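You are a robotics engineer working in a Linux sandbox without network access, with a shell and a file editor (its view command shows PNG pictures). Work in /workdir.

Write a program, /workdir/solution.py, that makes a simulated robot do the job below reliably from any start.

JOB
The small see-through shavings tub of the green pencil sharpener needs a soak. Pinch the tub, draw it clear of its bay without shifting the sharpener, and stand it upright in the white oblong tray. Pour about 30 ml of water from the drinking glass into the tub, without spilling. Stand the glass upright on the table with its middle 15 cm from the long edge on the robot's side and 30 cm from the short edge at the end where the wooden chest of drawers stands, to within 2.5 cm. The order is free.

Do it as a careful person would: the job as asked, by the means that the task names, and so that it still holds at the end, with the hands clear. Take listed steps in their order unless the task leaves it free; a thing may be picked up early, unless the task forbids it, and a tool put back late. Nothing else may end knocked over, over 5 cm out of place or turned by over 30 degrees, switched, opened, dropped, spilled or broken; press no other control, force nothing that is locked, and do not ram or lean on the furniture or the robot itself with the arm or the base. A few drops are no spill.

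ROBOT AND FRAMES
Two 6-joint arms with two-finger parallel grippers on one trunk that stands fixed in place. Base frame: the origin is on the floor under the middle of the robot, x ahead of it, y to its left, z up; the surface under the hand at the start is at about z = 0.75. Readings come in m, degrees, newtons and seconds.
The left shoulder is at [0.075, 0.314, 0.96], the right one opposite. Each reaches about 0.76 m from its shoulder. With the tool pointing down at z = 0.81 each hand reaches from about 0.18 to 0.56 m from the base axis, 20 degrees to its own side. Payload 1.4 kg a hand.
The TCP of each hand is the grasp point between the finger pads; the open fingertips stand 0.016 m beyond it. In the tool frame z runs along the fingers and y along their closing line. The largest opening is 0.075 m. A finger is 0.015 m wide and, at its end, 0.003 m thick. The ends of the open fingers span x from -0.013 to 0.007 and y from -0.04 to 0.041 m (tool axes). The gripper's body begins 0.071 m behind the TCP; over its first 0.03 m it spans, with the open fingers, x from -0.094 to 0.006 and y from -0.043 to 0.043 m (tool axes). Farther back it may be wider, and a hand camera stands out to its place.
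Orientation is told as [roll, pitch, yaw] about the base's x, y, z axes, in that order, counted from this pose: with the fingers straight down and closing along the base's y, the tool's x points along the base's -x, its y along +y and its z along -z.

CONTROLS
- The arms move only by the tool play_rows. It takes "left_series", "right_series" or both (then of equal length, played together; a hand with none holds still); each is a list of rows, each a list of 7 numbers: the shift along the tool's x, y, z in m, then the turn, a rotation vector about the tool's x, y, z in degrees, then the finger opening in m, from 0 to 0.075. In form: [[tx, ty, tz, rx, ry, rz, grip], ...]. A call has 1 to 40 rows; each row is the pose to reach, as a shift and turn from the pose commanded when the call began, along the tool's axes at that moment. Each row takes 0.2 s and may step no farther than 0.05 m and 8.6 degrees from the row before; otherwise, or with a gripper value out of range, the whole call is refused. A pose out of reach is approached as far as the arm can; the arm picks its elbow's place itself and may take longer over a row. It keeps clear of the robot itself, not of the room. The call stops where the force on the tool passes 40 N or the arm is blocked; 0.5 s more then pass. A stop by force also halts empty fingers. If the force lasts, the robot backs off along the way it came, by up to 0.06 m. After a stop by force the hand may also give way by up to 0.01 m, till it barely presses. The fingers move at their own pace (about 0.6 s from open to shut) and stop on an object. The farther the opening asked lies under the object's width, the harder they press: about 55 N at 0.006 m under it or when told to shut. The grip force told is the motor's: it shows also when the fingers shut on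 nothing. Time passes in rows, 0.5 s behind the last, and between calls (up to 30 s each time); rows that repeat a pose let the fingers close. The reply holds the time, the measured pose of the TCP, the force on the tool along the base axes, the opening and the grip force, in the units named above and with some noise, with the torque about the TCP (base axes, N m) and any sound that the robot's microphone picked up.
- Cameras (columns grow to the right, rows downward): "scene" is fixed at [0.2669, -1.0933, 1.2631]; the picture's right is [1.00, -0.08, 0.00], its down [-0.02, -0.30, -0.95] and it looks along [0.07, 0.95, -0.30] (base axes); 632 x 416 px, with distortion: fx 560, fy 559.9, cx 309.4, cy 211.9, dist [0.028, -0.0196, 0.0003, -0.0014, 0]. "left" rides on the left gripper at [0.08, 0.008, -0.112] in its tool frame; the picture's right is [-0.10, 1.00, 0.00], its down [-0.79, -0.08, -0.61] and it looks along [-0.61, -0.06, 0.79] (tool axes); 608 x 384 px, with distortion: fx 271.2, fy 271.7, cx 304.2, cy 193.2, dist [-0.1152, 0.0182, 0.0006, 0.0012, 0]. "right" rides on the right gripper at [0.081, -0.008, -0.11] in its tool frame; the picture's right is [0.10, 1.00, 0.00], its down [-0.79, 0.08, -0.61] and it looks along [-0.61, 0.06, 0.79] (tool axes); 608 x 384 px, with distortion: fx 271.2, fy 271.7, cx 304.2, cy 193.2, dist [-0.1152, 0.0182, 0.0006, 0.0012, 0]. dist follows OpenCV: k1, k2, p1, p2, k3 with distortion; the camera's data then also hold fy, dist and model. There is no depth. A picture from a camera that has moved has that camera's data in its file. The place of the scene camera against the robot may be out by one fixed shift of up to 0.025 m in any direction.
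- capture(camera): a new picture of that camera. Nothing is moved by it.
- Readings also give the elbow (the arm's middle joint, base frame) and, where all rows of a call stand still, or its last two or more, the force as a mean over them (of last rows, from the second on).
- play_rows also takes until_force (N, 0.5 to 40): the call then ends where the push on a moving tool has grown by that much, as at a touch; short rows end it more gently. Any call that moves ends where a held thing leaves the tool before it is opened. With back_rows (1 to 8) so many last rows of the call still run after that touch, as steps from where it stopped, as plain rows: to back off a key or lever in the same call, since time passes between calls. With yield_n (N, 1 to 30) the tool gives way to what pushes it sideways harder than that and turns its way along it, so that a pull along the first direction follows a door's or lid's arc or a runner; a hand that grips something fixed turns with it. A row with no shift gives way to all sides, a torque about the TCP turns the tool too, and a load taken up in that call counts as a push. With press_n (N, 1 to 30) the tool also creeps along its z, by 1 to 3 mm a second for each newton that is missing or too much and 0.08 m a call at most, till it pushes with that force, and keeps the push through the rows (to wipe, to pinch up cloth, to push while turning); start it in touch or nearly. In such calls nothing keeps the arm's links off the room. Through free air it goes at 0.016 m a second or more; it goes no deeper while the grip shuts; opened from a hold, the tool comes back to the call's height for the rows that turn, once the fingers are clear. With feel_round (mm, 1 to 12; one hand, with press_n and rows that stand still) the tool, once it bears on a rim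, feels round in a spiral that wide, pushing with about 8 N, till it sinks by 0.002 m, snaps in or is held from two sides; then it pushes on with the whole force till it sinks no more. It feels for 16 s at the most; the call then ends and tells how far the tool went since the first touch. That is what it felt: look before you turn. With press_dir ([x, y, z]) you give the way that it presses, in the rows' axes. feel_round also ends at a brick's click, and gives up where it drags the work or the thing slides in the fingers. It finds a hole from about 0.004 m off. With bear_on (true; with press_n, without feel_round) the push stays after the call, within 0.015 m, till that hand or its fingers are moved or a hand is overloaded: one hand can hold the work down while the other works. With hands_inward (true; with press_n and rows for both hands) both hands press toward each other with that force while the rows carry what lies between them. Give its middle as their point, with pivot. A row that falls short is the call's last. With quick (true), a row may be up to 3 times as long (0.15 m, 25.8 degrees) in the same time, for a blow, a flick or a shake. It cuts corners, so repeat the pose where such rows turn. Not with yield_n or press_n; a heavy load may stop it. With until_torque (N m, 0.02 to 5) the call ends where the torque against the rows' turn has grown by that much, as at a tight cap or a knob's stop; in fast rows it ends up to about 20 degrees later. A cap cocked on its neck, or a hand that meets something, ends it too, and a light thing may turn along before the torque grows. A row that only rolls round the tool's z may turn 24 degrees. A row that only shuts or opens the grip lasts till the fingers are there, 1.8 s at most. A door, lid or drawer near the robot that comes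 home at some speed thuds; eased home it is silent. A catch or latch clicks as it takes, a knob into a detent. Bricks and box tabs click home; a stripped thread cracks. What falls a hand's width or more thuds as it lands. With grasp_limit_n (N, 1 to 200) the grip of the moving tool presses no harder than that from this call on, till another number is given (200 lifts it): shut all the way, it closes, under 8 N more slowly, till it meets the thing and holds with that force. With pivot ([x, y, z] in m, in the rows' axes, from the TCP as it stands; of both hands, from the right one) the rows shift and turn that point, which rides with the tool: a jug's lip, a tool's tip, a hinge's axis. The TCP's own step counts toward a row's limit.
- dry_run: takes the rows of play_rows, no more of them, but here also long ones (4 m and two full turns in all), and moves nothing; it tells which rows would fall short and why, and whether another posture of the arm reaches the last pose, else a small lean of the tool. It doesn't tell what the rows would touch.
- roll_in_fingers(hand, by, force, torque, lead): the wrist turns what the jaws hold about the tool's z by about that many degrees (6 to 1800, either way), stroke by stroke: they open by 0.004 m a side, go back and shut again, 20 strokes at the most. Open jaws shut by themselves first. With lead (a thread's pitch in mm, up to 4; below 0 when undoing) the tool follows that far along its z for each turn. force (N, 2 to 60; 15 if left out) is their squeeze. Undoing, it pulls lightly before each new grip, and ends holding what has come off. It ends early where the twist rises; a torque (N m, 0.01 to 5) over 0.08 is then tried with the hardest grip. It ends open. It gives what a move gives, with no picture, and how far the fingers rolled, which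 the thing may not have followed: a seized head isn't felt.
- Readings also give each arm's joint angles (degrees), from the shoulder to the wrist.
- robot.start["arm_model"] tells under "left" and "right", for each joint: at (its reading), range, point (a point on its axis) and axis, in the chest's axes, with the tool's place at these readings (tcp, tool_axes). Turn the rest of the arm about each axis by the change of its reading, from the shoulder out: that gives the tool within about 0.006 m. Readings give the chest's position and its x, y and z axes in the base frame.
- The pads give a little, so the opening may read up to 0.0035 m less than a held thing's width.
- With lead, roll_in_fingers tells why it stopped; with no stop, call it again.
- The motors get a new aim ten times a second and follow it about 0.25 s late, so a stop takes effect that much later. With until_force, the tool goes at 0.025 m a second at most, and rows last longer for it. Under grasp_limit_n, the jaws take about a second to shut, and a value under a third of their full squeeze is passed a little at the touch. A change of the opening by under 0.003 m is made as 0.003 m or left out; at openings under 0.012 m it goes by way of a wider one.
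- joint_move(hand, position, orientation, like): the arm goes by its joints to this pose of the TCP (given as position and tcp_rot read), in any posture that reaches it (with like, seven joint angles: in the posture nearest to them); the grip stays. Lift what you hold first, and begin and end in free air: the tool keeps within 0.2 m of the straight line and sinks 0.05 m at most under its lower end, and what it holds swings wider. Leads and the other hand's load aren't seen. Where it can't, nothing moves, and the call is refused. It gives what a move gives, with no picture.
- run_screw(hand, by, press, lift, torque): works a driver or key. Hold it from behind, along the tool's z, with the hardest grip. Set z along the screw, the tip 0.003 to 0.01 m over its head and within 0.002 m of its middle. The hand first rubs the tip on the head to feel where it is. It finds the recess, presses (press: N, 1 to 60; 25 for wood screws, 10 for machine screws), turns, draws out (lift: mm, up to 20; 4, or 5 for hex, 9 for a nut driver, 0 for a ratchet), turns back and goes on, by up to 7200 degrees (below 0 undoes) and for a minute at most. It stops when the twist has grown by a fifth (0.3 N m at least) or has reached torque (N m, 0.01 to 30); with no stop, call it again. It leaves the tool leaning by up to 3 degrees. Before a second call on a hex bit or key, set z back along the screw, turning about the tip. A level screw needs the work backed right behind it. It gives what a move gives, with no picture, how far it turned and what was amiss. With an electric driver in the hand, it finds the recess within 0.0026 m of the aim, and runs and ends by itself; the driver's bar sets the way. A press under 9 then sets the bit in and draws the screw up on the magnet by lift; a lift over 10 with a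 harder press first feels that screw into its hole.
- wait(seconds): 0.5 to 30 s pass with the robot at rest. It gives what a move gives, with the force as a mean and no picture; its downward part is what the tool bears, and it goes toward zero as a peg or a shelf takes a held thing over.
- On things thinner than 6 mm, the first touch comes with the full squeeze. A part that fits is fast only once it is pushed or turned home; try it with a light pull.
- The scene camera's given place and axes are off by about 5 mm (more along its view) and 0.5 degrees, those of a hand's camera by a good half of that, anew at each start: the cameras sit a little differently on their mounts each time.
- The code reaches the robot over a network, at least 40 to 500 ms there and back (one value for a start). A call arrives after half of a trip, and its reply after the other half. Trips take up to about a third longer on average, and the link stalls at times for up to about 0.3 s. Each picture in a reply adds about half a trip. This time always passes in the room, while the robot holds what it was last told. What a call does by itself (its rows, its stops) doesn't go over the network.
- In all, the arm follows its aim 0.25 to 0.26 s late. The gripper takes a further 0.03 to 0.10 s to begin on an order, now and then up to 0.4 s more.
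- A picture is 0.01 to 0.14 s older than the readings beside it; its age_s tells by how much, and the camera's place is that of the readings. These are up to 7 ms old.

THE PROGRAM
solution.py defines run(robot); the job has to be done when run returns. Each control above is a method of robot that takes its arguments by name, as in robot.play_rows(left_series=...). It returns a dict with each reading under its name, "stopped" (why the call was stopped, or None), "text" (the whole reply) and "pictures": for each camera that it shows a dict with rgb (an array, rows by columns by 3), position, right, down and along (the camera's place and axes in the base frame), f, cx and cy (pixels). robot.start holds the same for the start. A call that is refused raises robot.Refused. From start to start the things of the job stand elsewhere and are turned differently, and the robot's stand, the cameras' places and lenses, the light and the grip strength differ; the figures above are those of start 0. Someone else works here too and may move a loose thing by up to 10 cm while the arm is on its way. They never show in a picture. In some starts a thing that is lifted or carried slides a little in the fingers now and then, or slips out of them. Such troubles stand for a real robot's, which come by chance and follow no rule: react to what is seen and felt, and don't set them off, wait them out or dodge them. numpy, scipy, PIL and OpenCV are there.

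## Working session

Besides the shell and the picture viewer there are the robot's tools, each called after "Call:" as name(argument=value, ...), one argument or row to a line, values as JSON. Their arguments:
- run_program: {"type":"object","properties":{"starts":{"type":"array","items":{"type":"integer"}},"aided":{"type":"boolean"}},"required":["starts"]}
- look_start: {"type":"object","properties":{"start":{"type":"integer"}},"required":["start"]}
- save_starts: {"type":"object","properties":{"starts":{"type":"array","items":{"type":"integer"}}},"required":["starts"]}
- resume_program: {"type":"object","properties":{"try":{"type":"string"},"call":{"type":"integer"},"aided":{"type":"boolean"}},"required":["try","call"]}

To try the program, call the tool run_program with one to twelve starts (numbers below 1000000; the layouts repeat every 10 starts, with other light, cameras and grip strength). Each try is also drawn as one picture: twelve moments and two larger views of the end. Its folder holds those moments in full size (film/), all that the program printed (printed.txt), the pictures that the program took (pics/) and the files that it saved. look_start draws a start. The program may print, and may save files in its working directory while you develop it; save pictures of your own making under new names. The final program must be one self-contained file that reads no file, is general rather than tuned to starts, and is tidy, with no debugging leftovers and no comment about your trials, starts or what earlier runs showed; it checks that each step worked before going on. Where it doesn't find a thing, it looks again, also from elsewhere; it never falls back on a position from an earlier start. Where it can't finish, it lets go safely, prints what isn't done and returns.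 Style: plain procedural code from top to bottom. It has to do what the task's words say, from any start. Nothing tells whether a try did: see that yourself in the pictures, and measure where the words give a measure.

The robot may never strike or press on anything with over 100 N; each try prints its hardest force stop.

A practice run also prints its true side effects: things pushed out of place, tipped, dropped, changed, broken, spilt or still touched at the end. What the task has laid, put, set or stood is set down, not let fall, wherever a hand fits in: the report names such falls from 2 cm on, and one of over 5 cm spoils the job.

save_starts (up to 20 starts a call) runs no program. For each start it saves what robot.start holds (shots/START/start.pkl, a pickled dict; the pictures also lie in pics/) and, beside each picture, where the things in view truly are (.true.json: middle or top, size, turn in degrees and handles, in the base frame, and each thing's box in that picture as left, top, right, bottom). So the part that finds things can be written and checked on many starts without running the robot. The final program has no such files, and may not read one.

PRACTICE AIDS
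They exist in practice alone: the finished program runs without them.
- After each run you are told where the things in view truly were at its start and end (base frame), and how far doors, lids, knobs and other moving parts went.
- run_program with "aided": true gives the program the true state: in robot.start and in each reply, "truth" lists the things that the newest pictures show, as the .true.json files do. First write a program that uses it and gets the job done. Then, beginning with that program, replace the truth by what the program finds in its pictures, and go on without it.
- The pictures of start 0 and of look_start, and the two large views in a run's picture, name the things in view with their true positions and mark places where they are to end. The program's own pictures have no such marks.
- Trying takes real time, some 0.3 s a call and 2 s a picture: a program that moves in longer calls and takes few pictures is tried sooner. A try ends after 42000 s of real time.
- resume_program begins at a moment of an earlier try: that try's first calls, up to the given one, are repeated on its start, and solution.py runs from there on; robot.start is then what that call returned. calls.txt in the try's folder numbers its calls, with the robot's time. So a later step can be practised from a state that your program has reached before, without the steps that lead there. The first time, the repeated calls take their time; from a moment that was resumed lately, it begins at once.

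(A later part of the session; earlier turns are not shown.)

```bash
cd /workdir; ls; ls src dev; wc -l src/*; cat build.sh
```

```text
__pycache__
base.py
build.sh
dev
em.py
loc.py
mont.py
p1.py
p2.py
p3.py
p4.py
p5.py
pics
runs
shots
sol.py
solution.py
src
start0
tab.py
v
vis.py
dev:
ds.py
ed.py
hd.py
p12.py
p13.py
p6.py
p7.py
rec.py
t1.py
t10.py
t11.py
t12.py
t13.py
t14.py
t15.py
t16.py
t17.py
t2.py
t3.py
t4.py
t5.py
t6.py
t7.py
t8.py
t9.py

src:
a_head.py
b_locate.py
c_fit.py
d_things.py
e_plan.py
f_job.py
  256 src/a_head.py
  211 src/b_locate.py
   71 src/c_fit.py
  151 src/d_things.py
  177 src/e_plan.py
  307 src/f_job.py
 1173 total
#!/bin/bash
cd /workdir
cat src/*.py dev/rec.py > sol.py
if [ "$1" == final ]; then cat src/*.py | grep -v '#DEV' > solution.py
else cat src/*.py $1 dev/rec.py > solution.py; fi
python3 -m py_compile solution.py
```

```bash
cd /workdir; cat src/a_head.py src/f_job.py
```

```text
"""Stands the shavings tub in the tray, pours 30 ml of water into it and stands the glass at its place.

The arms' readings are some degrees off, so every picture of a hand camera is first located against the
pattern of the table top. That also calibrates the arms. Things are then found by fitting their outlines.
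Poses are 4 x 4 matrices in the base frame; lengths are in m, angles in degrees and volumes in ml.
"""
import cv2
import numpy as np
from scipy.optimize import brentq
from scipy.spatial.transform import Rotation

# The job
POUR_ML, POUR_SLACK = 30.0, 5.0
FROM_LONG_EDGE, FROM_SHORT_EDGE = 0.15, 0.30
TABLE_Z = 0.75

# The things. Their frames lie in the middle of their undersides; sizes are half length, half width and height
SIZES = {"tub": np.array([0.038, 0.0316, 0.0396]), "tray": np.array([0.101, 0.071, 0.015]),
         "glass": np.array([0.037, 0.037, 0.085]), "sharpener": np.array([0.052, 0.052, 0.135]),
         "beam": np.array([0.116, 0.435, 0.063]), "pole": np.array([0.03, 0.03, 0.7]),
         "left shoulder": np.array([0.06, 0.055, 0.3]), "right shoulder": np.array([0.06, 0.055, 0.3])}
TRAY_FLOOR = np.array([0.086, 0.056, 0.004])
GLASS_HEIGHT, GLASS_FLOOR, GLASS_WALL = 0.085, 0.005, 0.0034
GLASS_RADIUS, GLASS_TAPER = 0.0301, 0.044  # the inner radius at height z is GLASS_RADIUS + GLASS_TAPER * z
GLASS_MOUTH = GLASS_RADIUS + GLASS_TAPER * GLASS_HEIGHT
WEIR = 0.027  # ml/s over the lip for the square of the ml that stand above it
EMPTY_WEIGHT = {"tub": 0.2, "glass": 1.5}  # N
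SQUEEZE = {"tub": 20, "glass": 200}  # N; the glass takes all that the gripper has

# The robot
SIDE = {"left": 1, "right": -1}
WRIST = np.array([-0.044, 0.0, -0.1662])  # where the last two axes cross, in the tool frame
UPPER_ARM, FOREARM, FOREARM_CRANK, WRIST_LINK = 0.264, 0.2522, 13.76, 0.074
JOINT_LAG = np.array([0.2, 0.55, 0.5, 0.35, 0.3, 0.3])  # how far friction holds each joint back
JOINT_GIVE = np.array([0.72, 0.72, 0.72, 5.7, 5.7, 5.7])  # degrees per N m
HAND_WEIGHT, HAND_CENTRE = 10.0, np.array([-0.04, 0.0, -0.12])
BEAM_PLACE = np.array([0.046, 0.0, 0.796])  # the arms stand on this beam, which may overhang the table
ON_THE_BEAM = {"pole": (-0.04, 0.0, 0.859), "left shoulder": (0.06, 0.3, 0.859), "right shoulder": (0.06, -0.3, 0.859)}
OPEN, AJAR = 0.075, 0.036
UP = np.array([0.0, 0.0, 1.0])
FINGERS_DOWN = np.diag([-1.0, 1.0, -1.0, 1.0])

# Pictures are redrawn as those of this pinhole camera, and the table top on a grid of 1 mm
FOCAL, CENTRE, PICTURE = 272.0, np.array([390.0, 250.0]), (780, 500)
PINHOLE = np.array([[FOCAL, 0, CENTRE[0]], [0, FOCAL, CENTRE[1]], [0, 0, 1]])
CELL, GRID_ORIGIN, GRID_SHAPE = 0.001, np.array([0.03, -0.72]), (850, 1400)

# Fitting: how far a thing may be from a guess (shift, turn, water level)
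STANDING_SPREAD = (0.003, 0.003, 0.0001, 0.05, 0.05, 3.0, 0.004)
LEANING_SPREAD = (0.003, 0.003, 0.003, 4.0, 4.0, 3.0, 0.004)
HELD_SPREAD = (0.0015, 0.0008, 0.0015, 0.8, 0.8, 0.8, 0.002)
SLID_SPREAD = (0.003, 0.001, 0.003, 1.0, 4.0, 1.5, 0.003)
# The scores from which a thing counts as seen: where it was expected, in a search of many views and in one of a single view
STILL_THERE, FOUND, FOUND_AT_A_GLANCE = 0.2, 0.26, 0.38


class Trouble(Exception):
    """A step did not work out."""


# ---------------------------------------------------------------- geometry

def unit(v):
    return v / (np.linalg.norm(v, axis=-1, keepdims=True) + 1e-12)


def pose(shift=(0, 0, 0), turn=(0, 0, 0)):
    """The pose, or stack of poses, with this position and rotation vector."""
    shift, turn = np.broadcast_arrays(np.asarray(shift, float), np.asarray(turn, float))
    out = np.zeros(shift.shape[:-1] + (4, 4))
    out[..., :3, :3] = Rotation.from_rotvec(np.radians(turn)).as_matrix()
    out[..., :3, 3] = shift
    out[..., 3, 3] = 1
    return out


def standing(x, y, yaw=0.0, z=TABLE_Z):
    return pose((x, y, z), (0, 0, yaw))


def inv(frame):
    return np.linalg.inv(frame)


def apply(frame, points):
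    return np.asarray(points, float) @ frame[:3, :3].T + frame[:3, 3]


def difference(a, b):
    """The shift and the turn, along the outer axes, that lead from pose b to pose a."""
    turn = Rotation.from_matrix(a[:3, :3] @ b[:3, :3].T).as_rotvec(degrees=True)
    return np.concatenate([a[:3, 3] - b[:3, 3], turn])


def nudged(frame, change):
    """The pose after such a shift and turn."""
    out = pose(turn=change[..., 3:6]) @ frame
    out[..., :3, 3] = frame[:3, 3] + change[..., :3]
    return out


def heading(v):
    return np.degrees(np.arctan2(v[1], v[0]))


def tilt_of(frame):
    return np.degrees(np.arccos(np.clip(frame[2, 2], -1, 1)))


def box_corners(low, high):
    return np.array([(x, y, z) for x in (low[0], high[0]) for y in (low[1], high[1]) for z in (low[2], high[2])])


def corners_of(name):
    return box_corners(SIZES[name] * (-1, -1, 0), SIZES[name])


# ---------------------------------------------------------------- the arms

def arm_base(hand):
    return np.array([0.06, 0.3 * SIDE[hand], 0.96])


def arm_posture(hand, tool):
    """A point on each joint's axis, the axes, and how many degrees the joints have to spare."""
    wrist = apply(tool, WRIST)
    out = unit((wrist - arm_base(hand)) * (1, 1, 0))
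    across = np.array([-out[1], out[0], 0.0])
    sideways = tool[:3, 2] @ across
    link = unit(tool[:3, 2] - sideways * across)
    swing_axis = (link @ out) * UP - link[2] * out
    shoulder = arm_base(hand) + 0.02 * out
    knuckle = wrist - WRIST_LINK * link
    span = np.linalg.norm(knuckle - shoulder)
    bend = np.arccos(np.clip((span ** 2 - UPPER_ARM ** 2 - FOREARM ** 2) / (2 * UPPER_ARM * FOREARM), -1, 1))
    lean = (np.arctan2((knuckle - shoulder) @ out, knuckle[2] - shoulder[2])
            - np.arctan2(FOREARM * np.sin(bend), UPPER_ARM + FOREARM * np.cos(bend)))
    elbow = shoulder + UPPER_ARM * (np.sin(lean) * out + np.cos(lean) * UP)
    nod = np.degrees(np.arctan2(-link[2], link @ out) - lean - bend) - FOREARM_CRANK + 90
    swing = np.degrees(np.arcsin(sideways))
    roll = np.degrees(np.arctan2(tool[:3, 1] @ swing_axis, -tool[:3, 0] @ swing_axis))
    slack = UPPER_ARM + FOREARM - 0.003 - span
    spare = min(600 * slack, 150 - np.degrees(bend), 88 - abs(nod), 80 - abs(swing), 118 - abs(roll))
    return (np.array([arm_base(hand), shoulder, elbow, knuckle, wrist, wrist]),
            np.array([UP, across, across, across, swing_axis, tool[:3, 2]]), spare)


def joint_effects(hand, tool, weight_at):
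    """The tool's shift and turn for a degree of each joint, and the joints' torques from 1 N of weight."""
    points, axes, _ = arm_posture(hand, tool)
    effects = np.vstack([np.radians(np.cross(axes, tool[:3, 3] - points)).T, axes.T])
    return effects, -np.cross(axes, weight_at - points)[:, 2]


def load_of(world, hand):
    """The weight of what the hand holds, and where that acts in the tool frame."""
    held = world["held"]
    return (held["weight"], apply(held["grip"], 0.035 * UP)) if held and held["hand"] == hand else (0.0, np.zeros(3))


def error_modes(hand, tool, load):
    """The ways in which the true hand may differ from its reading, each at its likely size."""
    weight = HAND_WEIGHT + load[0]
    effects, torques = joint_effects(hand, tool, apply(tool, (HAND_WEIGHT * HAND_CENTRE + load[0] * load[1]) / weight))
    mount = np.kron(np.diag([0.001, 0.4]), tool[:3, :3])
    modes = np.hstack([effects * (1.0, 0.7, 0.9, 2.5, 1.8, 2.0), effects * torques * weight * 0.2, mount, np.eye(6, 3) * 0.006])
    return np.hstack([modes * (hand == "left"), modes * (hand == "right")])


def read_pose(reply, hand):
    turn = Rotation.from_euler("xyz", reply[hand + "_tcp_rot"], degrees=True).as_rotvec(degrees=True)
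    return pose(reply[hand + "_position"], turn) @ FINGERS_DOWN


def reading_error(world, hand, tool):
    return error_modes(hand, tool, load_of(world, hand)) @ world["calibration"]


def tool_pose(world, hand):
    """Where the tool truly is."""
    read = read_pose(world["reply"], hand)
    return nudged(read, reading_error(world, hand, read))


def hand_pose(x, y, z, yaw=0.0, pitch=0.0):
    """The tool with its fingers down, then pitched away from its camera, which faces the yaw."""
    return pose((x, y, z), (0, 0, yaw)) @ pose(turn=(0, -pitch, 0)) @ FINGERS_DOWN


def sweep(hand, start, end, count):
    """Poses from start (left out) to end, swinging round the arm's base. What is upright stays so."""
    ends = []
    for tool in (start, end):
        wrist = apply(tool, WRIST) - arm_base(hand)
        bearing = heading(wrist)
        yaw = bearing + (heading(tool[:3, 1]) - bearing + 90) % 360 - 180
        ends.append(np.array([np.hypot(*wrist[:2]), 0, wrist[2], bearing, yaw]))
    first, last = (pose(turn=-yaw * UP) @ pose(-tool[:3, 3]) @ tool for (*_, yaw), tool in zip(ends, (start, end)))
    part = np.arange(1, count + 1)[:, None] / count
    reach, bearing, yaw = np.split(ends[0] + part * (ends[1] - ends[0]), [3, 4], axis=1)
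    wrists = pose(arm_base(hand), bearing * UP) @ pose(reach, (yaw - bearing) * UP)
    return list(wrists @ nudged(first, part * difference(last, first)) @ pose(-WRIST))


def aim_for(world, hand, tool):
    """What the joints must aim at for the tool to be truly at this pose, with what it holds."""
    weight, centre = load_of(world, hand)
    effects, torques = joint_effects(hand, tool, apply(tool, centre))
    return nudged(tool, world["trim"][hand] - reading_error(world, hand, tool) - effects @ (weight * torques * JOINT_GIVE))


def play(world, hand, aims, **options):
    """Takes the joints through these aims, one a row, leading each joint by as much as it lags."""
    for first in range(0, len(aims), 40):
        back, rows = inv(world["command"][hand]), []
        for aim in aims[first:first + 40]:
            effects, _ = joint_effects(hand, aim, aim[:3, 3])
            turns = np.linalg.lstsq(effects, difference(aim, world["aim"][hand]), rcond=1e-5)[0]
            world["lead"][hand] = np.clip(world["lead"][hand] + 3 * turns, -JOINT_LAG, JOINT_LAG)
            world["aim"][hand], world["command"][hand] = aim, nudged(aim, effects @ world["lead"][hand])
            rows.append(difference(back @ world["command"][hand], np.eye(4)).tolist() + [world["opening"][hand]])
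        reply = world["reply"] = world["robot"].play_rows(**{hand + "_series": rows}, **options)
        if reply["stopped"] or "out of reach" in reply["text"]:
            take_up_reading(world, hand)
            raise Trouble(f"the {hand} arm was stopped ({reply['stopped'] or 'out of reach'})")


def take_up_reading(world, hand):
    """Goes on from where the arm reads to be."""
    world["aim"][hand] = world["command"][hand] = read_pose(world["reply"], hand)
    world["lead"][hand], world["trim"][hand] = np.zeros(6), np.zeros(6)


def move(world, hand, *tools, pace=1.0, **options):
    """Moves the tool through these true poses."""
    aims = [world["aim"][hand]]
    for tool in tools:
        goal = aim_for(world, hand, tool)
        rough = [aims[-1]] + sweep(hand, aims[-1], goal, 6)
        steps = np.array([difference(b, a) for a, b in zip(rough, rough[1:])])
        longest = np.linalg.norm(steps.reshape(-1, 2, 3), axis=2) / (0.03, 6.0)
        aims += sweep(hand, aims[-1], goal, int(6 * longest.max() / pace) + 1)
    play(world, hand, aims[1:] + aims[-1:], **options)
    note("move", hand, len(aims), world["reply"]["t"], (difference(tool_pose(world, hand), tools[-1]) * MM).round(1), world["reply"][hand + "_contact_force"], world["reply"][hand + "_grip_width"])  #DEV


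def settle(world, hand, tool, pace=0.3):
    """Moves to a true pose nearby and corrects what is left over."""
    for _ in range(4):
        move(world, hand, tool, pace=pace)
        miss = difference(tool, tool_pose(world, hand))
        if np.linalg.norm(miss / ([0.0025] * 3 + [1.0] * 3)) < 1:
            return
        if np.linalg.norm(miss[:3]) > 0.02:
            raise Trouble(f"something holds the {hand} arm back")
        world["trim"][hand] += 0.7 * miss


# ---------------------------------------------------------------- looking round

def travel(world, hand, goal):
    world["trim"][hand] = np.zeros(6)
    move(world, hand, *route(world, hand, tool_pose(world, hand), goal), pace=0.6 if world["held"] else 1.0)


def park(world, hand):
    travel(world, hand, hand_pose(0.24, 0.49 * SIDE[hand], 0.99, 40 * SIDE[hand], 10))


def survey(world, attempt):
    """Looks the table over with both hands, from other places at each attempt."""
    views, change = [], (0, 1, -1)[attempt % 3]
    for hand in SIDE:
        park(world, hand)
    for hand, side in SIDE.items():
        shots, world["opening"][hand] = [], OPEN
        for x, y, z, yaw, pitch in ((0.39, 0.27, 0.95, 85, 0), (0.27, 0.22, 0.96, 0, 5), (0.40, 0.34, 0.95, -80, 0),
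                                    (0.38, 0.08, 0.94, -100, 0), (0.30, 0.10, 0.96, -20, 15)):
            move(world, hand, hand_pose(x, (y - 0.03 * change) * side, z, (yaw - 10 * change) * side, pitch))
            shots.append(take_picture(world, hand))
        park(world, hand)
        world["camera offset"][hand] = camera_offset([make_view(*shot, np.eye(4)) for shot in shots])
        views += [view_past_gripper(world, *shot) for shot in shots]
    map_table(world, views)
    return views


def find_things(world, views):
    """Finds the glass's goal and all that matters on the table."""
    front_normal, front = table_edge(views, 180, (-0.42, -0.08), (-0.35, 0.6))
    end_normal, end = table_edge(views, 90, (0.25, 0.65), (front - 0.33, front - 0.02))
    world["goal"] = standing(*np.linalg.solve([front_normal, end_normal], [front - FROM_LONG_EDGE, end - FROM_SHORT_EDGE]))
    things = world["things"]
    things["beam"], things["sharpener"] = find_beam(views), find_sharpener(views)
    note("goal", world["goal"][:2, 3], "sharpener", things["sharpener"]["pose"][:2, 3] - world["goal"][:2, 3] - (0.19, 0.09))  #DEV
    for name in ("tray", "glass", "tub"):
        found = find(views, name, (0.02 - front, -0.55), (0.38 - front, end))
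        if not found:
            raise Trouble(f"the {name} is not to be seen")
        things[name] = found


def look_again(world, view, name, search=True):
    """Updates the pose of a standing thing from a close view. Tells whether it is about where it was thought to be."""
    thing = world["things"][name]
    levels = thing["level"] + np.array([0, -0.006, 0.006] if name == "glass" else [0])
    found = max((refit([view], name, thing["pose"], level, STANDING_SPREAD) for level in levels), key=lambda fit: fit["score"])
    note("again", name, found["score"], (difference(found["pose"], thing["pose"]) * MM).round(1), found["level"])  #DEV
    if search and found["score"] < FOUND_AT_A_GLANCE:
        found = find([view], name, thing["pose"][:2, 3] - 0.12, thing["pose"][:2, 3] + 0.12) or found
    if found["score"] < (FOUND if search else STILL_THERE):
        raise Trouble(f"the {name} is not where it should be")
    change = difference(found["pose"], thing["pose"])
    thing.update(found)
    keep("fit", (name, view["camera"], found, world["camera offset"][view["hand"]]))  #DEV
    return np.linalg.norm(change[:3]) < 0.01 and abs(change[5]) < 12


def check_hold(world, tolerance=0.0):
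    """Looks how the held thing lies in the fingers now, and gives the view of what lies around it.

    A shift within the tolerance is put down to the picture.
    """
    held = world["held"]
    name = held["name"]
    view = look(world, held["hand"])
    tool, fits = nudged(view["read"], view["error"]), []
    for drop, twist in ((0, 0), (0, 0), (0.007, 0), (0.014, 0), (0.004, -12), (0.004, 12)):
        guess = pose(-drop * UP) @ tool @ pose(turn=(0, twist, 0)) @ held["grip"]
        spread = SLID_SPREAD if fits else HELD_SPREAD
        fits.append(refit([view], name, guess, world["things"][name]["level"], spread, inv(guess) @ tool))
    found = max(fits, key=lambda fit: fit["score"] + 0.035 * (fit is fits[0]))
    note("hold", name, [round(f["score"], 2) for f in fits], (difference(inv(tool) @ found["pose"] @ inv(held["grip"]), np.eye(4)) * MM).round(1), "tilt", round(tilt_of(found["pose"]), 1), "ml", round(water_volume(found["level"], tilt_of(found["pose"])), 1))  #DEV
    keep("fit", (name, view["camera"], found, world["camera offset"][view["hand"]]))  #DEV
    if found["score"] < FOUND or not pinching(world, held["hand"]):
        raise Trouble(f"the {name} does not lie in the fingers as it should")
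    if np.linalg.norm((found["pose"] - tool @ held["grip"]) @ np.append(SIZES[name] * UP / 2, 1)) > tolerance:
        held["grip"] = inv(tool) @ found["pose"]
    blank_out(view["clear"], view["camera"], apply(found["pose"], BODY_POINTS[name]), 3)
    del view["edges"]
    return view


# ---------------------------------------------------------------- handling things

def set_fingers(world, hand, opening, **options):
    world["opening"][hand] = opening
    play(world, hand, [world["aim"][hand]] * 4, **options)


def pinching(world, hand):
    return 0.0008 < world["reply"][hand + "_grip_width"] < 0.012


def pick_up(world, name, onward):
    """Pinches a thing by its wall and draws it up and clear of whatever is close by."""
    thing = world["things"][name]
    hand, grip, stand = best_grasp(world, name, onward)
    for _ in range(4):
        thing["pose"], world["opening"][hand] = stand, AJAR
        travel(world, hand, stand @ inv(grip) @ BACKED_OFF)
        if look_again(world, look(world, hand), name):
            break
        before, (hand, grip, stand) = hand, best_grasp(world, name, onward)
        if hand != before:
            park(world, before)
    else:
        raise Trouble(f"the {name} does not stay in one place")
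    settle(world, hand, thing["pose"] @ inv(grip) @ pose((0, 0, -0.04)))
    move(world, hand, thing["pose"] @ inv(grip), pace=0.3)
    if not look_again(world, look(world, hand), name):
        raise Trouble(f"the {name} has moved")
    tool = thing["pose"] @ inv(grip)
    settle(world, hand, tool)
    set_fingers(world, hand, 0.0, grasp_limit_n=SQUEEZE[name])
    note("width", world["reply"][hand + "_grip_width"])  #DEV
    if not pinching(world, hand):
        raise Trouble(f"the fingers missed the wall of the {name}")
    water = water_volume(thing["level"]) if name == "glass" else world["poured"]
    world["held"] = {"name": name, "hand": hand, "grip": inv(tool_pose(world, hand)) @ thing["pose"],
                     "weight": EMPTY_WEIGHT[name] + 0.0098 * water}
    points = apply(tool, np.vstack([HAND_POINTS, apply(grip, BODY_POINTS[name])]))
    draws = [np.zeros(3)] + [apply(pose(turn=yaw * UP), (0.025, 0, 0)) for yaw in range(0, 360, 30)]
    draw = max(draws, key=lambda shift: min(0.03, room(world, points + shift + 0.02 * UP, (name, "tray"))))
    move(world, hand, pose(draw / 2 + 0.008 * UP) @ tool, pose(draw + 0.03 * UP) @ tool, pace=0.3)
    check_hold(world)


def carry_over(world, stands):
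    """Carries the held thing to just above the best of these poses, and gives that pose."""
    held = world["held"]
    cost, stand = best_stand(world, held["hand"], held["name"], held["grip"], stands)
    if cost == np.inf:
        raise Trouble(f"the place for the {held['name']} is out of reach")
    travel(world, held["hand"], pose(0.025 * UP) @ stand @ inv(held["grip"]))
    return stand


def set_down(world, stand):
    """Lowers the held thing till it stands, lets go and backs off."""
    held = world["held"]
    hand, tool = held["hand"], stand @ inv(held["grip"])
    settle(world, hand, pose(0.008 * UP) @ tool)
    move(world, hand, pose(-0.003 * UP) @ tool, pace=0.1)
    held["weight"] = 0.0
    move(world, hand, pose(-0.003 * UP) @ tool, pace=0.1)
    world["things"][held["name"]]["pose"], world["held"] = stand, None
    set_fingers(world, hand, AJAR)
    move(world, hand, tool @ BACKED_OFF, pace=0.4)


def let_go(world):
    """Stands what is held back where it was taken from, and frees the hands."""
    held = world["held"]
    if held and pinching(world, held["hand"]):
        set_down(world, carry_over(world, as_it_stands(held["name"], world["things"][held["name"]]["pose"])))
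    elif held:
        x, y, _ = (tool_pose(world, held["hand"]) @ held["grip"])[:3, 3]
        world["things"][held["name"]]["pose"], world["held"] = standing(x, y), None
    for hand in SIDE:
        if world["opening"][hand] < AJAR:
            set_fingers(world, hand, AJAR)
        park(world, hand)


# ---------------------------------------------------------------- the job

def tub_in_tray(world):
    tub = world["things"].get("tub")
    return bool(tub) and tray_margin(world, tub["pose"]) > -0.004 and tilt_of(tub["pose"]) < 4


def poured_enough(world):
    return world["poured"] > POUR_ML - POUR_SLACK


def glass_at_goal(world):
    glass = world["things"].get("glass")
    return (bool(glass) and not world["held"] and tilt_of(glass["pose"]) < 4
            and np.linalg.norm(difference(glass["pose"], world["goal"])[:2]) < 0.017)


def move_tub(world):
    stands = stands_in_tray(world)
    pick_up(world, "tub", lambda hand, grip: best_stand(world, hand, "tub", grip, stands)[0])
    hand, tray = world["held"]["hand"], world["things"]["tray"]
    for _ in range(4):
        stand = inv(tray["pose"]) @ carry_over(world, stands_in_tray(world))
        if look_again(world, check_hold(world), "tray"):
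            break
    else:
        raise Trouble("the tray does not stay in one place")
    set_down(world, tray["pose"] @ stand)
    look_again(world, look(world, hand), "tub", search=False)
    park(world, hand)
    if not tub_in_tray(world):
        raise Trouble("the tub does not stand well in the tray")


def tipped_tool(world, way, tilt):
    return pouring_pose(world, way, tilt) @ inv(world["held"]["grip"])


def tilt_gently(world, way, tilt):
    """Turns the glass about its lip, a little above where it pours from."""
    hand = world["held"]["hand"]
    tilts = np.linspace(tilt_of(tool_pose(world, hand) @ world["held"]["grip"]), tilt, 5)[1:]
    move(world, hand, *[pose(0.00025 * step * UP) @ tipped_tool(world, way, step) for step in tilts], pace=0.6)


def let_water_calm(world):
    world["reply"] = world["robot"].wait(seconds=2)


def pour(world):
    """Tips the glass over the tub once, as far as its fill and the wanted amount call for."""
    stands = stands_near_goal(world)
    pick_up(world, "glass", lambda hand, grip: best_way_to_pour(world, hand, grip)[0] + best_stand(world, hand, "glass", grip, stands)[0])
    held, glass = world["held"], world["things"]["glass"]
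    hand, volume, wanted = held["hand"], water_volume(glass["level"]), POUR_ML - world["poured"]
    ready = ready_tilt(volume)
    cost, way = best_way_to_pour(world, hand, held["grip"])
    if cost == np.inf:
        raise Trouble("the glass cannot be tipped over the tub")
    travel(world, hand, tipped_tool(world, way, 0))
    let_water_calm(world)
    check_hold(world)
    if inv(held["grip"])[2, 3] > GLASS_HEIGHT + 0.004:
        raise Trouble("the glass has slid too far down in the fingers to be tipped")
    try:
        tilt_gently(world, way, ready)
        look_again(world, check_hold(world, tolerance=0.005), "tub", search=False)
        settle(world, hand, tipped_tool(world, way, ready))
        let_water_calm(world)
        tilts = tipping(ready, pouring_tilt(volume, wanted))
        note("pour", round(cost, 2), way, "V", volume, "ready", ready, "steepest", tilts.max(), "now", tilt_of(tool_pose(world, hand) @ held["grip"]), "true", (truth("brush water glass") or {}).get("tilt"))  #DEV
        keep("pour", (volume, tilts, truth("brush water glass"), tilt_of(tool_pose(world, hand) @ held["grip"])))  #DEV
        world.setdefault("full", volume)
        world["poured"] = POUR_ML
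        glass["level"] = brentq(lambda level: water_volume(level) - volume + outflow(volume, tilts), 0, GLASS_HEIGHT)
        play(world, hand, [aim_for(world, hand, tipped_tool(world, way, tilt)) for tilt in tilts])
    except Trouble:
        if pinching(world, hand):
            tilt_gently(world, way, 0)
        raise
    held["weight"] -= 0.0098 * wanted
    let_water_calm(world)
    check_hold(world)


def place_glass(world):
    """Stands the glass at its goal, and reads from its level how much has been poured."""
    stands = stands_near_goal(world)
    if not world["held"]:
        pick_up(world, "glass", lambda hand, grip: best_stand(world, hand, "glass", grip, stands)[0])
    hand = world["held"]["hand"]
    stand = carry_over(world, stands)
    check_hold(world)
    set_down(world, stand)
    look_again(world, look(world, hand), "glass")
    world["poured"] = world["full"] - water_volume(world["things"]["glass"]["level"])
    note("poured", world["poured"])  #DEV
    park(world, hand)
    if not poured_enough(world):
        raise Trouble("too little water has come out")
    if not glass_at_goal(world):
        raise Trouble("the glass does not stand at its place yet")


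def new_world(robot):
    world = {"robot": robot, "reply": robot.start, "calibration": np.zeros(42), "held": None, "poured": 0.0,
             "things": {name: {"pose": pose(place)} for name, place in ON_THE_BEAM.items()},
             "opening": dict.fromkeys(SIDE, OPEN), "camera offset": {}, "aim": {}, "command": {}, "lead": {}, "trim": {}}
    for hand in SIDE:
        take_up_reading(world, hand)
    return world


STEPS = (("standing the tub in the tray", move_tub, tub_in_tray),
         ("pouring the water", pour, poured_enough),
         ("standing the glass at its place", place_glass, glass_at_goal))


def run(robot):
    world = new_world(robot)
    for attempt in range(6):
        try:
            find_things(world, survey(world, attempt))
            for _, step, done in STEPS:
                if not done(world):
                    step(world)
            print(f"Done, with {world['poured']:.0f} ml in the tub.")
            return
        except (Trouble, robot.Refused) as trouble:
            print(f"Trouble: {trouble}.")
            note("TROUBLE", trouble)  #DEV
        try:
            let_go(world)
        except (Trouble, robot.Refused) as trouble:
            print(f"Trouble in letting go: {trouble}.")
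            if world["held"]:
                break
    print("Not done:", ", ".join(name for name, _, done in STEPS if not done(world)) or "a last check", end=".\n")
```

```bash
cd /workdir; cat src/b_locate.py src/c_fit.py
```

```text
# ---------------------------------------------------------------- pictures, and where they were taken from

def project(camera, points):
    local = (points - camera[:3, 3]) @ camera[:3, :3]
    return local[..., :2] / np.maximum(local[..., 2:], 1e-3) * FOCAL + CENTRE


def on_table(camera, pixels):
    rays = np.column_stack([(pixels - CENTRE) / FOCAL, np.ones(len(pixels))]) @ camera[:3, :3].T
    return camera[:3, 3] + rays * (TABLE_Z - camera[2, 3]) / rays[:, 2:]


def blur(image, sigma):
    return cv2.GaussianBlur(image, (0, 0), sigma)


def blank_out(mask, camera, corners, margin):
    """Clears the part of the mask that a convex body covers."""
    a, b = np.triu_indices(len(corners))
    points = np.linspace(corners[a], corners[b], 40).reshape(-1, 3)
    points = points[apply(inv(camera), points)[:, 2] > 0.01]
    if len(points):
        hull = cv2.convexHull(project(camera, points).astype(np.int32))
        cv2.fillConvexPoly(mask, hull, 0)
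        cv2.polylines(mask, [hull], True, 0, 2 * margin)


def gripper_parts(opening):
    """The two fingers and the body, as convex sets of points in the tool frame."""
    finger = np.array([(0.007, 0, 0.016), (0.007, 0.003, 0.016), (-0.006, 0, 0.014), (0.007, 0.024, -0.050),
                       (0.007, 0.024, -0.065), (0.007, 0, -0.065), (-0.07, 0, -0.065)]) + (0, opening / 2, 0)
    return [finger, finger * (1, -1, 1), box_corners((-0.094, -0.05, -0.13), (0.007, 0.05, -0.06))]


def make_view(picture, reply, hand, offset):
    lens = np.array([[picture["f"], 0, picture["cx"]], [0, picture.get("fy", picture["f"]), picture["cy"]], [0, 0, 1]])
    distortion = np.array(picture.get("dist", np.zeros(5)), float)
    u, v = cv2.initUndistortRectifyMap(lens, distortion, None, PINHOLE, PICTURE, cv2.CV_32FC1)
    raw = np.asarray(picture["rgb"])
    rgb = cv2.remap(raw, u, v, cv2.INTER_CUBIC, borderMode=cv2.BORDER_REPLICATE)
    axes = Rotation.from_matrix(np.column_stack([picture["right"], picture["down"], picture["along"]]))
    read = read_pose(reply, hand)
    mount = offset @ inv(read) @ pose(picture["position"], axes.as_rotvec(degrees=True))
    clear = ((u > 2) & (v > 2) & (u < raw.shape[1] - 3) & (v < raw.shape[0] - 3)).astype(np.uint8)
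    return {"hand": hand, "read": read, "mount": mount, "error": np.zeros(6), "camera": read @ mount,
            "colour": np.log(rgb.astype(np.float32) + 8), "clear": clear}


def view_past_gripper(world, picture, reply, hand):
    view = dict(make_view(picture, reply, hand, world["camera offset"][hand]), load=load_of(world, hand))
    for part in gripper_parts(reply[hand + "_grip_width"]):
        blank_out(view["clear"], view["mount"], part, 4)
    return view


def from_above(view, image, z=TABLE_Z):
    """The image redrawn on the grid (rows along x, columns along y), as if it all lay at height z."""
    camera = view["camera"]
    to_ray = np.column_stack([(0, CELL, 0), (CELL, 0, 0), np.append(GRID_ORIGIN, z) - camera[:3, 3]])
    warp = PINHOLE @ camera[:3, :3].T @ to_ray
    rows, columns = np.ogrid[:GRID_SHAPE[0], :GRID_SHAPE[1]]
    top = cv2.warpPerspective(image, warp, GRID_SHAPE[::-1], flags=cv2.INTER_LINEAR | cv2.WARP_INVERSE_MAP)
    top[warp[2, 0] * columns < -warp[2, 1] * rows - warp[2, 2]] = 0
    return top


def grid_points(cells, z=TABLE_Z):
    return np.column_stack([GRID_ORIGIN + CELL * cells, np.full(len(cells), z)])


def redness(view):
    return blur(view["colour"][..., 0] - view["colour"][..., 2], 1)


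def table_pattern(view):
    """The fine pattern of the table top from above, and how sharply the view shows each cell."""
    x, y, z = view["camera"][:3, 3] - np.append(GRID_ORIGIN, TABLE_Z)
    rows, columns = np.ogrid[:GRID_SHAPE[0], :GRID_SHAPE[1]]
    sharpness = (FOCAL * CELL * z / ((rows * CELL - x) ** 2 + z * z + (columns * CELL - y) ** 2)).astype(np.float32)
    red = redness(view)
    pale = np.uint8(red < max(0.2, np.percentile(red[view["clear"] > 0], 85) - 0.42))  # the tray, the floor and such
    clear = view["clear"] * (1 - cv2.dilate(cv2.erode(pale, np.ones((13, 13))), np.ones((25, 25))))
    blank_out(clear, view["camera"], BEAM_PLACE + corners_of("beam"), 4)
    seen = (from_above(view, clear) * (sharpness > 0.27)).astype(np.float32)
    light = from_above(view, blur(view["colour"] @ np.float32([0.5, 0.35, 0.15]), 0.6))
    pattern = (blur(light, 1) - blur(light * seen, 4) / (blur(seen, 4) + 1e-6)) * seen
    pattern /= np.sqrt(cv2.blur(pattern * pattern, (15, 15)) + 0.012 ** 2)
    seen = cv2.erode(seen, np.ones((5, 5)))
    return pattern * seen, seen * np.minimum(sharpness, 1)


def match_patches(first, second, reach, half, stride):
    """Patches of one table pattern, where they lie in another, and in which direction that is sure."""
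    shared = cv2.erode((first[1] * second[1] > 0).astype(np.uint8), np.ones((2 * half + 1, 2 * half + 1)))
    edge = half + reach
    found = []
    for i, j in edge + stride * np.argwhere(shared[edge:-edge:stride, edge:-edge:stride]):
        likeness = cv2.matchTemplate(second[0][i - edge:i + edge + 1, j - edge:j + edge + 1],
                                     first[0][i - half:i + half + 1, j - half:j + half + 1], cv2.TM_CCOEFF_NORMED)
        _, best, _, (x, y) = cv2.minMaxLoc(likeness)
        if best < 0.42 or min(x, y) < 1 or max(x, y) >= 2 * reach:
            continue
        near = likeness[y - 1:y + 2, x - 1:x + 2]
        skew = (near[0, 2] + near[2, 0] - near[0, 0] - near[2, 2]) / 4
        peak = np.array([[2 * best - near[0, 1] - near[2, 1], skew], [skew, 2 * best - near[1, 0] - near[1, 2]]])
        if np.linalg.det(peak) > 1e-5:
            fine = np.linalg.solve(2 * peak, [near[2, 1] - near[0, 1], near[1, 2] - near[1, 0]]).clip(-1, 1)
            sure = np.linalg.cholesky(peak / np.trace(peak))
            found.append([i, j, *(fine + (i + y - reach, j + x - reach)), *sure.ravel()])
    found = np.reshape(found, (-1, 8))
    return grid_points(found[:, :2]), grid_points(found[:, 2:4]), found[:, 4:].reshape(-1, 2, 2)


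def mismatch(camera_a, camera_b, pixels_a, pixels_b, sure):
    """How far apart two cameras put the same spots of the table, per metre of their height."""
    gap = on_table(camera_a, pixels_a) - on_table(camera_b, pixels_b)
    return np.einsum("ni,nij->nj", gap[:, :2], sure) * 2 / (camera_a[2, 3] + camera_b[2, 3] - 2 * TABLE_Z)


def error_covariance(views):
    modes = np.vstack([error_modes(view["hand"], view["read"], view["load"]) for view in views])
    return modes, modes @ modes.T + np.diag(np.tile([0.001] * 3 + [0.25] * 3, len(views)) ** 2)


def set_error(view, error):
    view["error"] = error
    view["camera"] = nudged(view["read"], error) @ view["mount"]


def adjust(views, links, expected, covariance, tolerances):
    """Shifts and turns the views till the linked spots agree. Links to a view not listed hold it still."""
    steps = np.diag([1e-5] * 3 + [1e-3] * 3)
    place = {id(view): 6 * k + np.arange(6) for k, view in enumerate(views)}
    prior = np.linalg.inv(covariance)
    for tolerance in tolerances:
        errors = np.concatenate([view["error"] for view in views])
        stiffness, pull, agreeing = prior.copy(), prior @ (errors - expected), 0
        varied = {id(view): nudged(view["read"], view["error"] + steps) @ view["mount"] for view in views}
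        for a, b, *spots in links:
            gap = mismatch(a["camera"], b["camera"], *spots)
            slopes = [mismatch(camera, b["camera"], *spots) for camera in varied[id(a)]]
            slopes += [mismatch(a["camera"], camera, *spots) for camera in varied.get(id(b), [])]
            slopes = (np.stack(slopes, -1) - gap[..., None]) / np.resize(steps.diagonal(), len(slopes))
            size = np.linalg.norm(gap, axis=1) / tolerance
            weight = 1 / ((1 + size ** 2) * max(tolerance, 0.002)) ** 2
            index = np.concatenate([place[id(view)] for view in (a, b) if id(view) in place])
            stiffness[np.ix_(index, index)] += np.einsum("n,nki,nkj->ij", weight, slopes, slopes)
            pull[index] += np.einsum("n,nki,nk->i", weight, slopes, gap)
            agreeing += np.sum(size < 1.5)
        for view, error in zip(views, (errors - np.linalg.solve(stiffness, pull)).reshape(-1, 6)):
            set_error(view, error)
    return agreeing


def link(a, b, pattern_a, pattern_b, *search):
    here, there, sure = match_patches(pattern_a, pattern_b, *search)
    return a, b, project(a["camera"], here), project(b["camera"], there), sure


def calibrate(world):
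    """Estimates the arms' errors from all the views that have been located."""
    modes, covariance = error_covariance(world["located"])
    errors = np.concatenate([view["error"] for view in world["located"]])
    world["calibration"] = modes.T @ np.linalg.solve(covariance, errors)


def map_table(world, views):
    """Locates the views against each other and merges them into one pattern of the table top."""
    _, covariance = error_covariance(views)
    for reach, half, stride in ((45, 32, 40), (30, 28, 36), (25, 24, 28), (22, 24, 24), (10, 24, 24), (4, 24, 24)):
        patterns = [table_pattern(view) for view in views]
        links = [link(views[i], views[j], patterns[i], patterns[j], reach, half, stride)
                 for i in range(len(views)) for j in range(i)]
        agreeing = adjust(views, links, 0, covariance, np.geomspace(reach * 0.002, 0.0015, 12))
    if agreeing < max(150, 0.5 * sum(len(entry[2]) for entry in links)):
        raise Trouble("the pictures of the table top do not fit together")
    patterns = [table_pattern(view) for view in views]
    weight = sum(sharpness ** 2 for _, sharpness in patterns)
    world["pattern"] = sum(pattern * sharpness ** 2 for pattern, sharpness in patterns) / (weight + 1e-6), weight
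    world["located"] = [{key: view[key] for key in ("hand", "read", "load", "error")} for view in views]
    calibrate(world)
    note("map", agreeing, sum(len(entry[2]) for entry in links))  #DEV


def locate(world, view):
    """Finds where a new view was taken from, by the calibration and the pattern of the table top."""
    expected = reading_error(world, view["hand"], view["read"])
    overhead = {"camera": pose((0.4, 0, TABLE_Z + 0.3)) @ FINGERS_DOWN}
    covariance = np.diag([0.002] * 3 + [0.5] * 3) ** 2
    set_error(view, expected)
    for reach in (14, 4):
        spots = link(view, overhead, table_pattern(view), world["pattern"], reach, 16, 14)
        agreeing = adjust([view], [spots], expected, covariance, np.geomspace(reach * 0.002, 0.002, 8))
    note("locate", view["hand"], agreeing, len(spots[2]), (view["error"] - expected) * MM)  #DEV
    if agreeing < max(10, 0.6 * len(spots[2])):
        set_error(view, expected)
    else:
        world["located"].append({key: view[key] for key in ("hand", "read", "load", "error")})
        calibrate(world)


def take_picture(world, hand):
    return world["robot"].capture(camera=hand)["pictures"][hand], world["reply"], hand


def look(world, hand):
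    view = view_past_gripper(world, *take_picture(world, hand))
    locate(world, view)
    return view


# ---------------------------------------------------------------- fitting outlines to pictures

def edge_fields(view):
    """The view's edges, sharp and blurred. Each pixel: twice the edge's direction as a vector, and visibility."""
    if "edges" not in view:
        mix = np.float32([[0.45, 0.8, 0.5], [0.25, -0.8, 0.0], [0.1, 0.0, -0.5]])
        smooth = blur(view["colour"] @ mix, 0.9)
        du, dv = (cv2.Sobel(smooth, -1, *order, scale=1 / 8) for order in ((1, 0), (0, 1)))
        energy = (du * du + dv * dv).sum(2)
        scale = view["clear"] / (0.6 * energy + 0.8 * blur(energy, 3) + 0.02 ** 2)
        field = np.dstack([(dv * dv - du * du).sum(2) * scale, -2 * (du * dv).sum(2) * scale, view["clear"]])
        view["edges"] = blur(field, 0.5), blur(field, 2.5)
    return view["edges"]


def sample(image, pixels):
    pixels = pixels.clip(-9, 9999).astype(np.float32)
    return cv2.remap(image, pixels[..., 0], pixels[..., 1], cv2.INTER_LINEAR)


def edge_support(view, frames, points, tangents, blurred=False):
    """How well edges follow an outline at each of its points, and whether the point is in sight.

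    The outline is given in its own frame; frames is a stack of poses to try it at.
    """
    local = inv(view["camera"]) @ frames
    turn = local[:, :3, :3].transpose(0, 2, 1)
    at, along = points @ turn + local[:, None, :3, 3], tangents @ turn
    ray = at[..., :2] / np.maximum(at[..., 2:], 1e-3)
    u, v = np.moveaxis(along[..., :2] - ray * along[..., 2:], -1, 0)
    edge = sample(edge_fields(view)[blurred], ray * FOCAL + CENTRE)
    return (edge[..., 0] * (u * u - v * v) + edge[..., 1] * 2 * u * v) / (u * u + v * v + 0.01), edge[..., 2]


def strokes(lines, spacing):
    """Points along straight lines, and their tangents."""
    points, tangents = [], []
    for a, b in np.array(lines, float):
        count = max(1, round(np.linalg.norm(b - a) / spacing))
        points += [a + (b - a) * (k + 0.5) / count for k in range(count)]
        tangents += [unit(b - a)] * count
    return np.array(points), np.array(tangents)


def best_fit(score, spread, rounds=18, tries=240):
    """The parameters, of about the size of spread, that score(parameters, blurred) likes best."""
    random = np.random.default_rng(0)
    mean, covariance = np.zeros(len(spread)), np.eye(len(spread))
    for k in range(rounds):
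        guesses = random.multivariate_normal(mean, covariance, tries)
        guesses[0] = mean
        merit = score(guesses * spread, k < rounds // 4) - 0.002 * (guesses ** 2).sum(1)
        best = guesses[np.argsort(-merit)[:tries // 12]]
        covariance = 0.3 * covariance + 0.7 * (best - mean).T @ (best - mean) / len(best)
        mean = best.mean(0)
    return mean * spread


def camera_offset(views):
    """How far a hand's camera sits from its given place, judged by where it sees the open fingers."""
    outer = [(0.007, y, z) for y, z in ((0.0375, 0.015), (0.040, 0.015), (0.0436, -0.005), (0.0463, -0.015), (0.059, -0.045))]
    inner = [(x, 0.0375, z) for x, z in ((0.005, 0.015), (-0.005, 0.0127), (-0.010, 0.0075), (-0.025, -0.0154))]
    lines = np.array([line for edge in (outer, inner) for line in zip(edge, edge[1:])])
    outline = strokes([*lines, *(lines * (1, -1, 1))], 0.003)

    def score(shifts, blurred):
        return np.mean([edge_support(view, view["read"] @ pose(-shifts), *outline, blurred)[0] for view in views], (0, 2))

    return pose(best_fit(score, [0.004] * 3))
```

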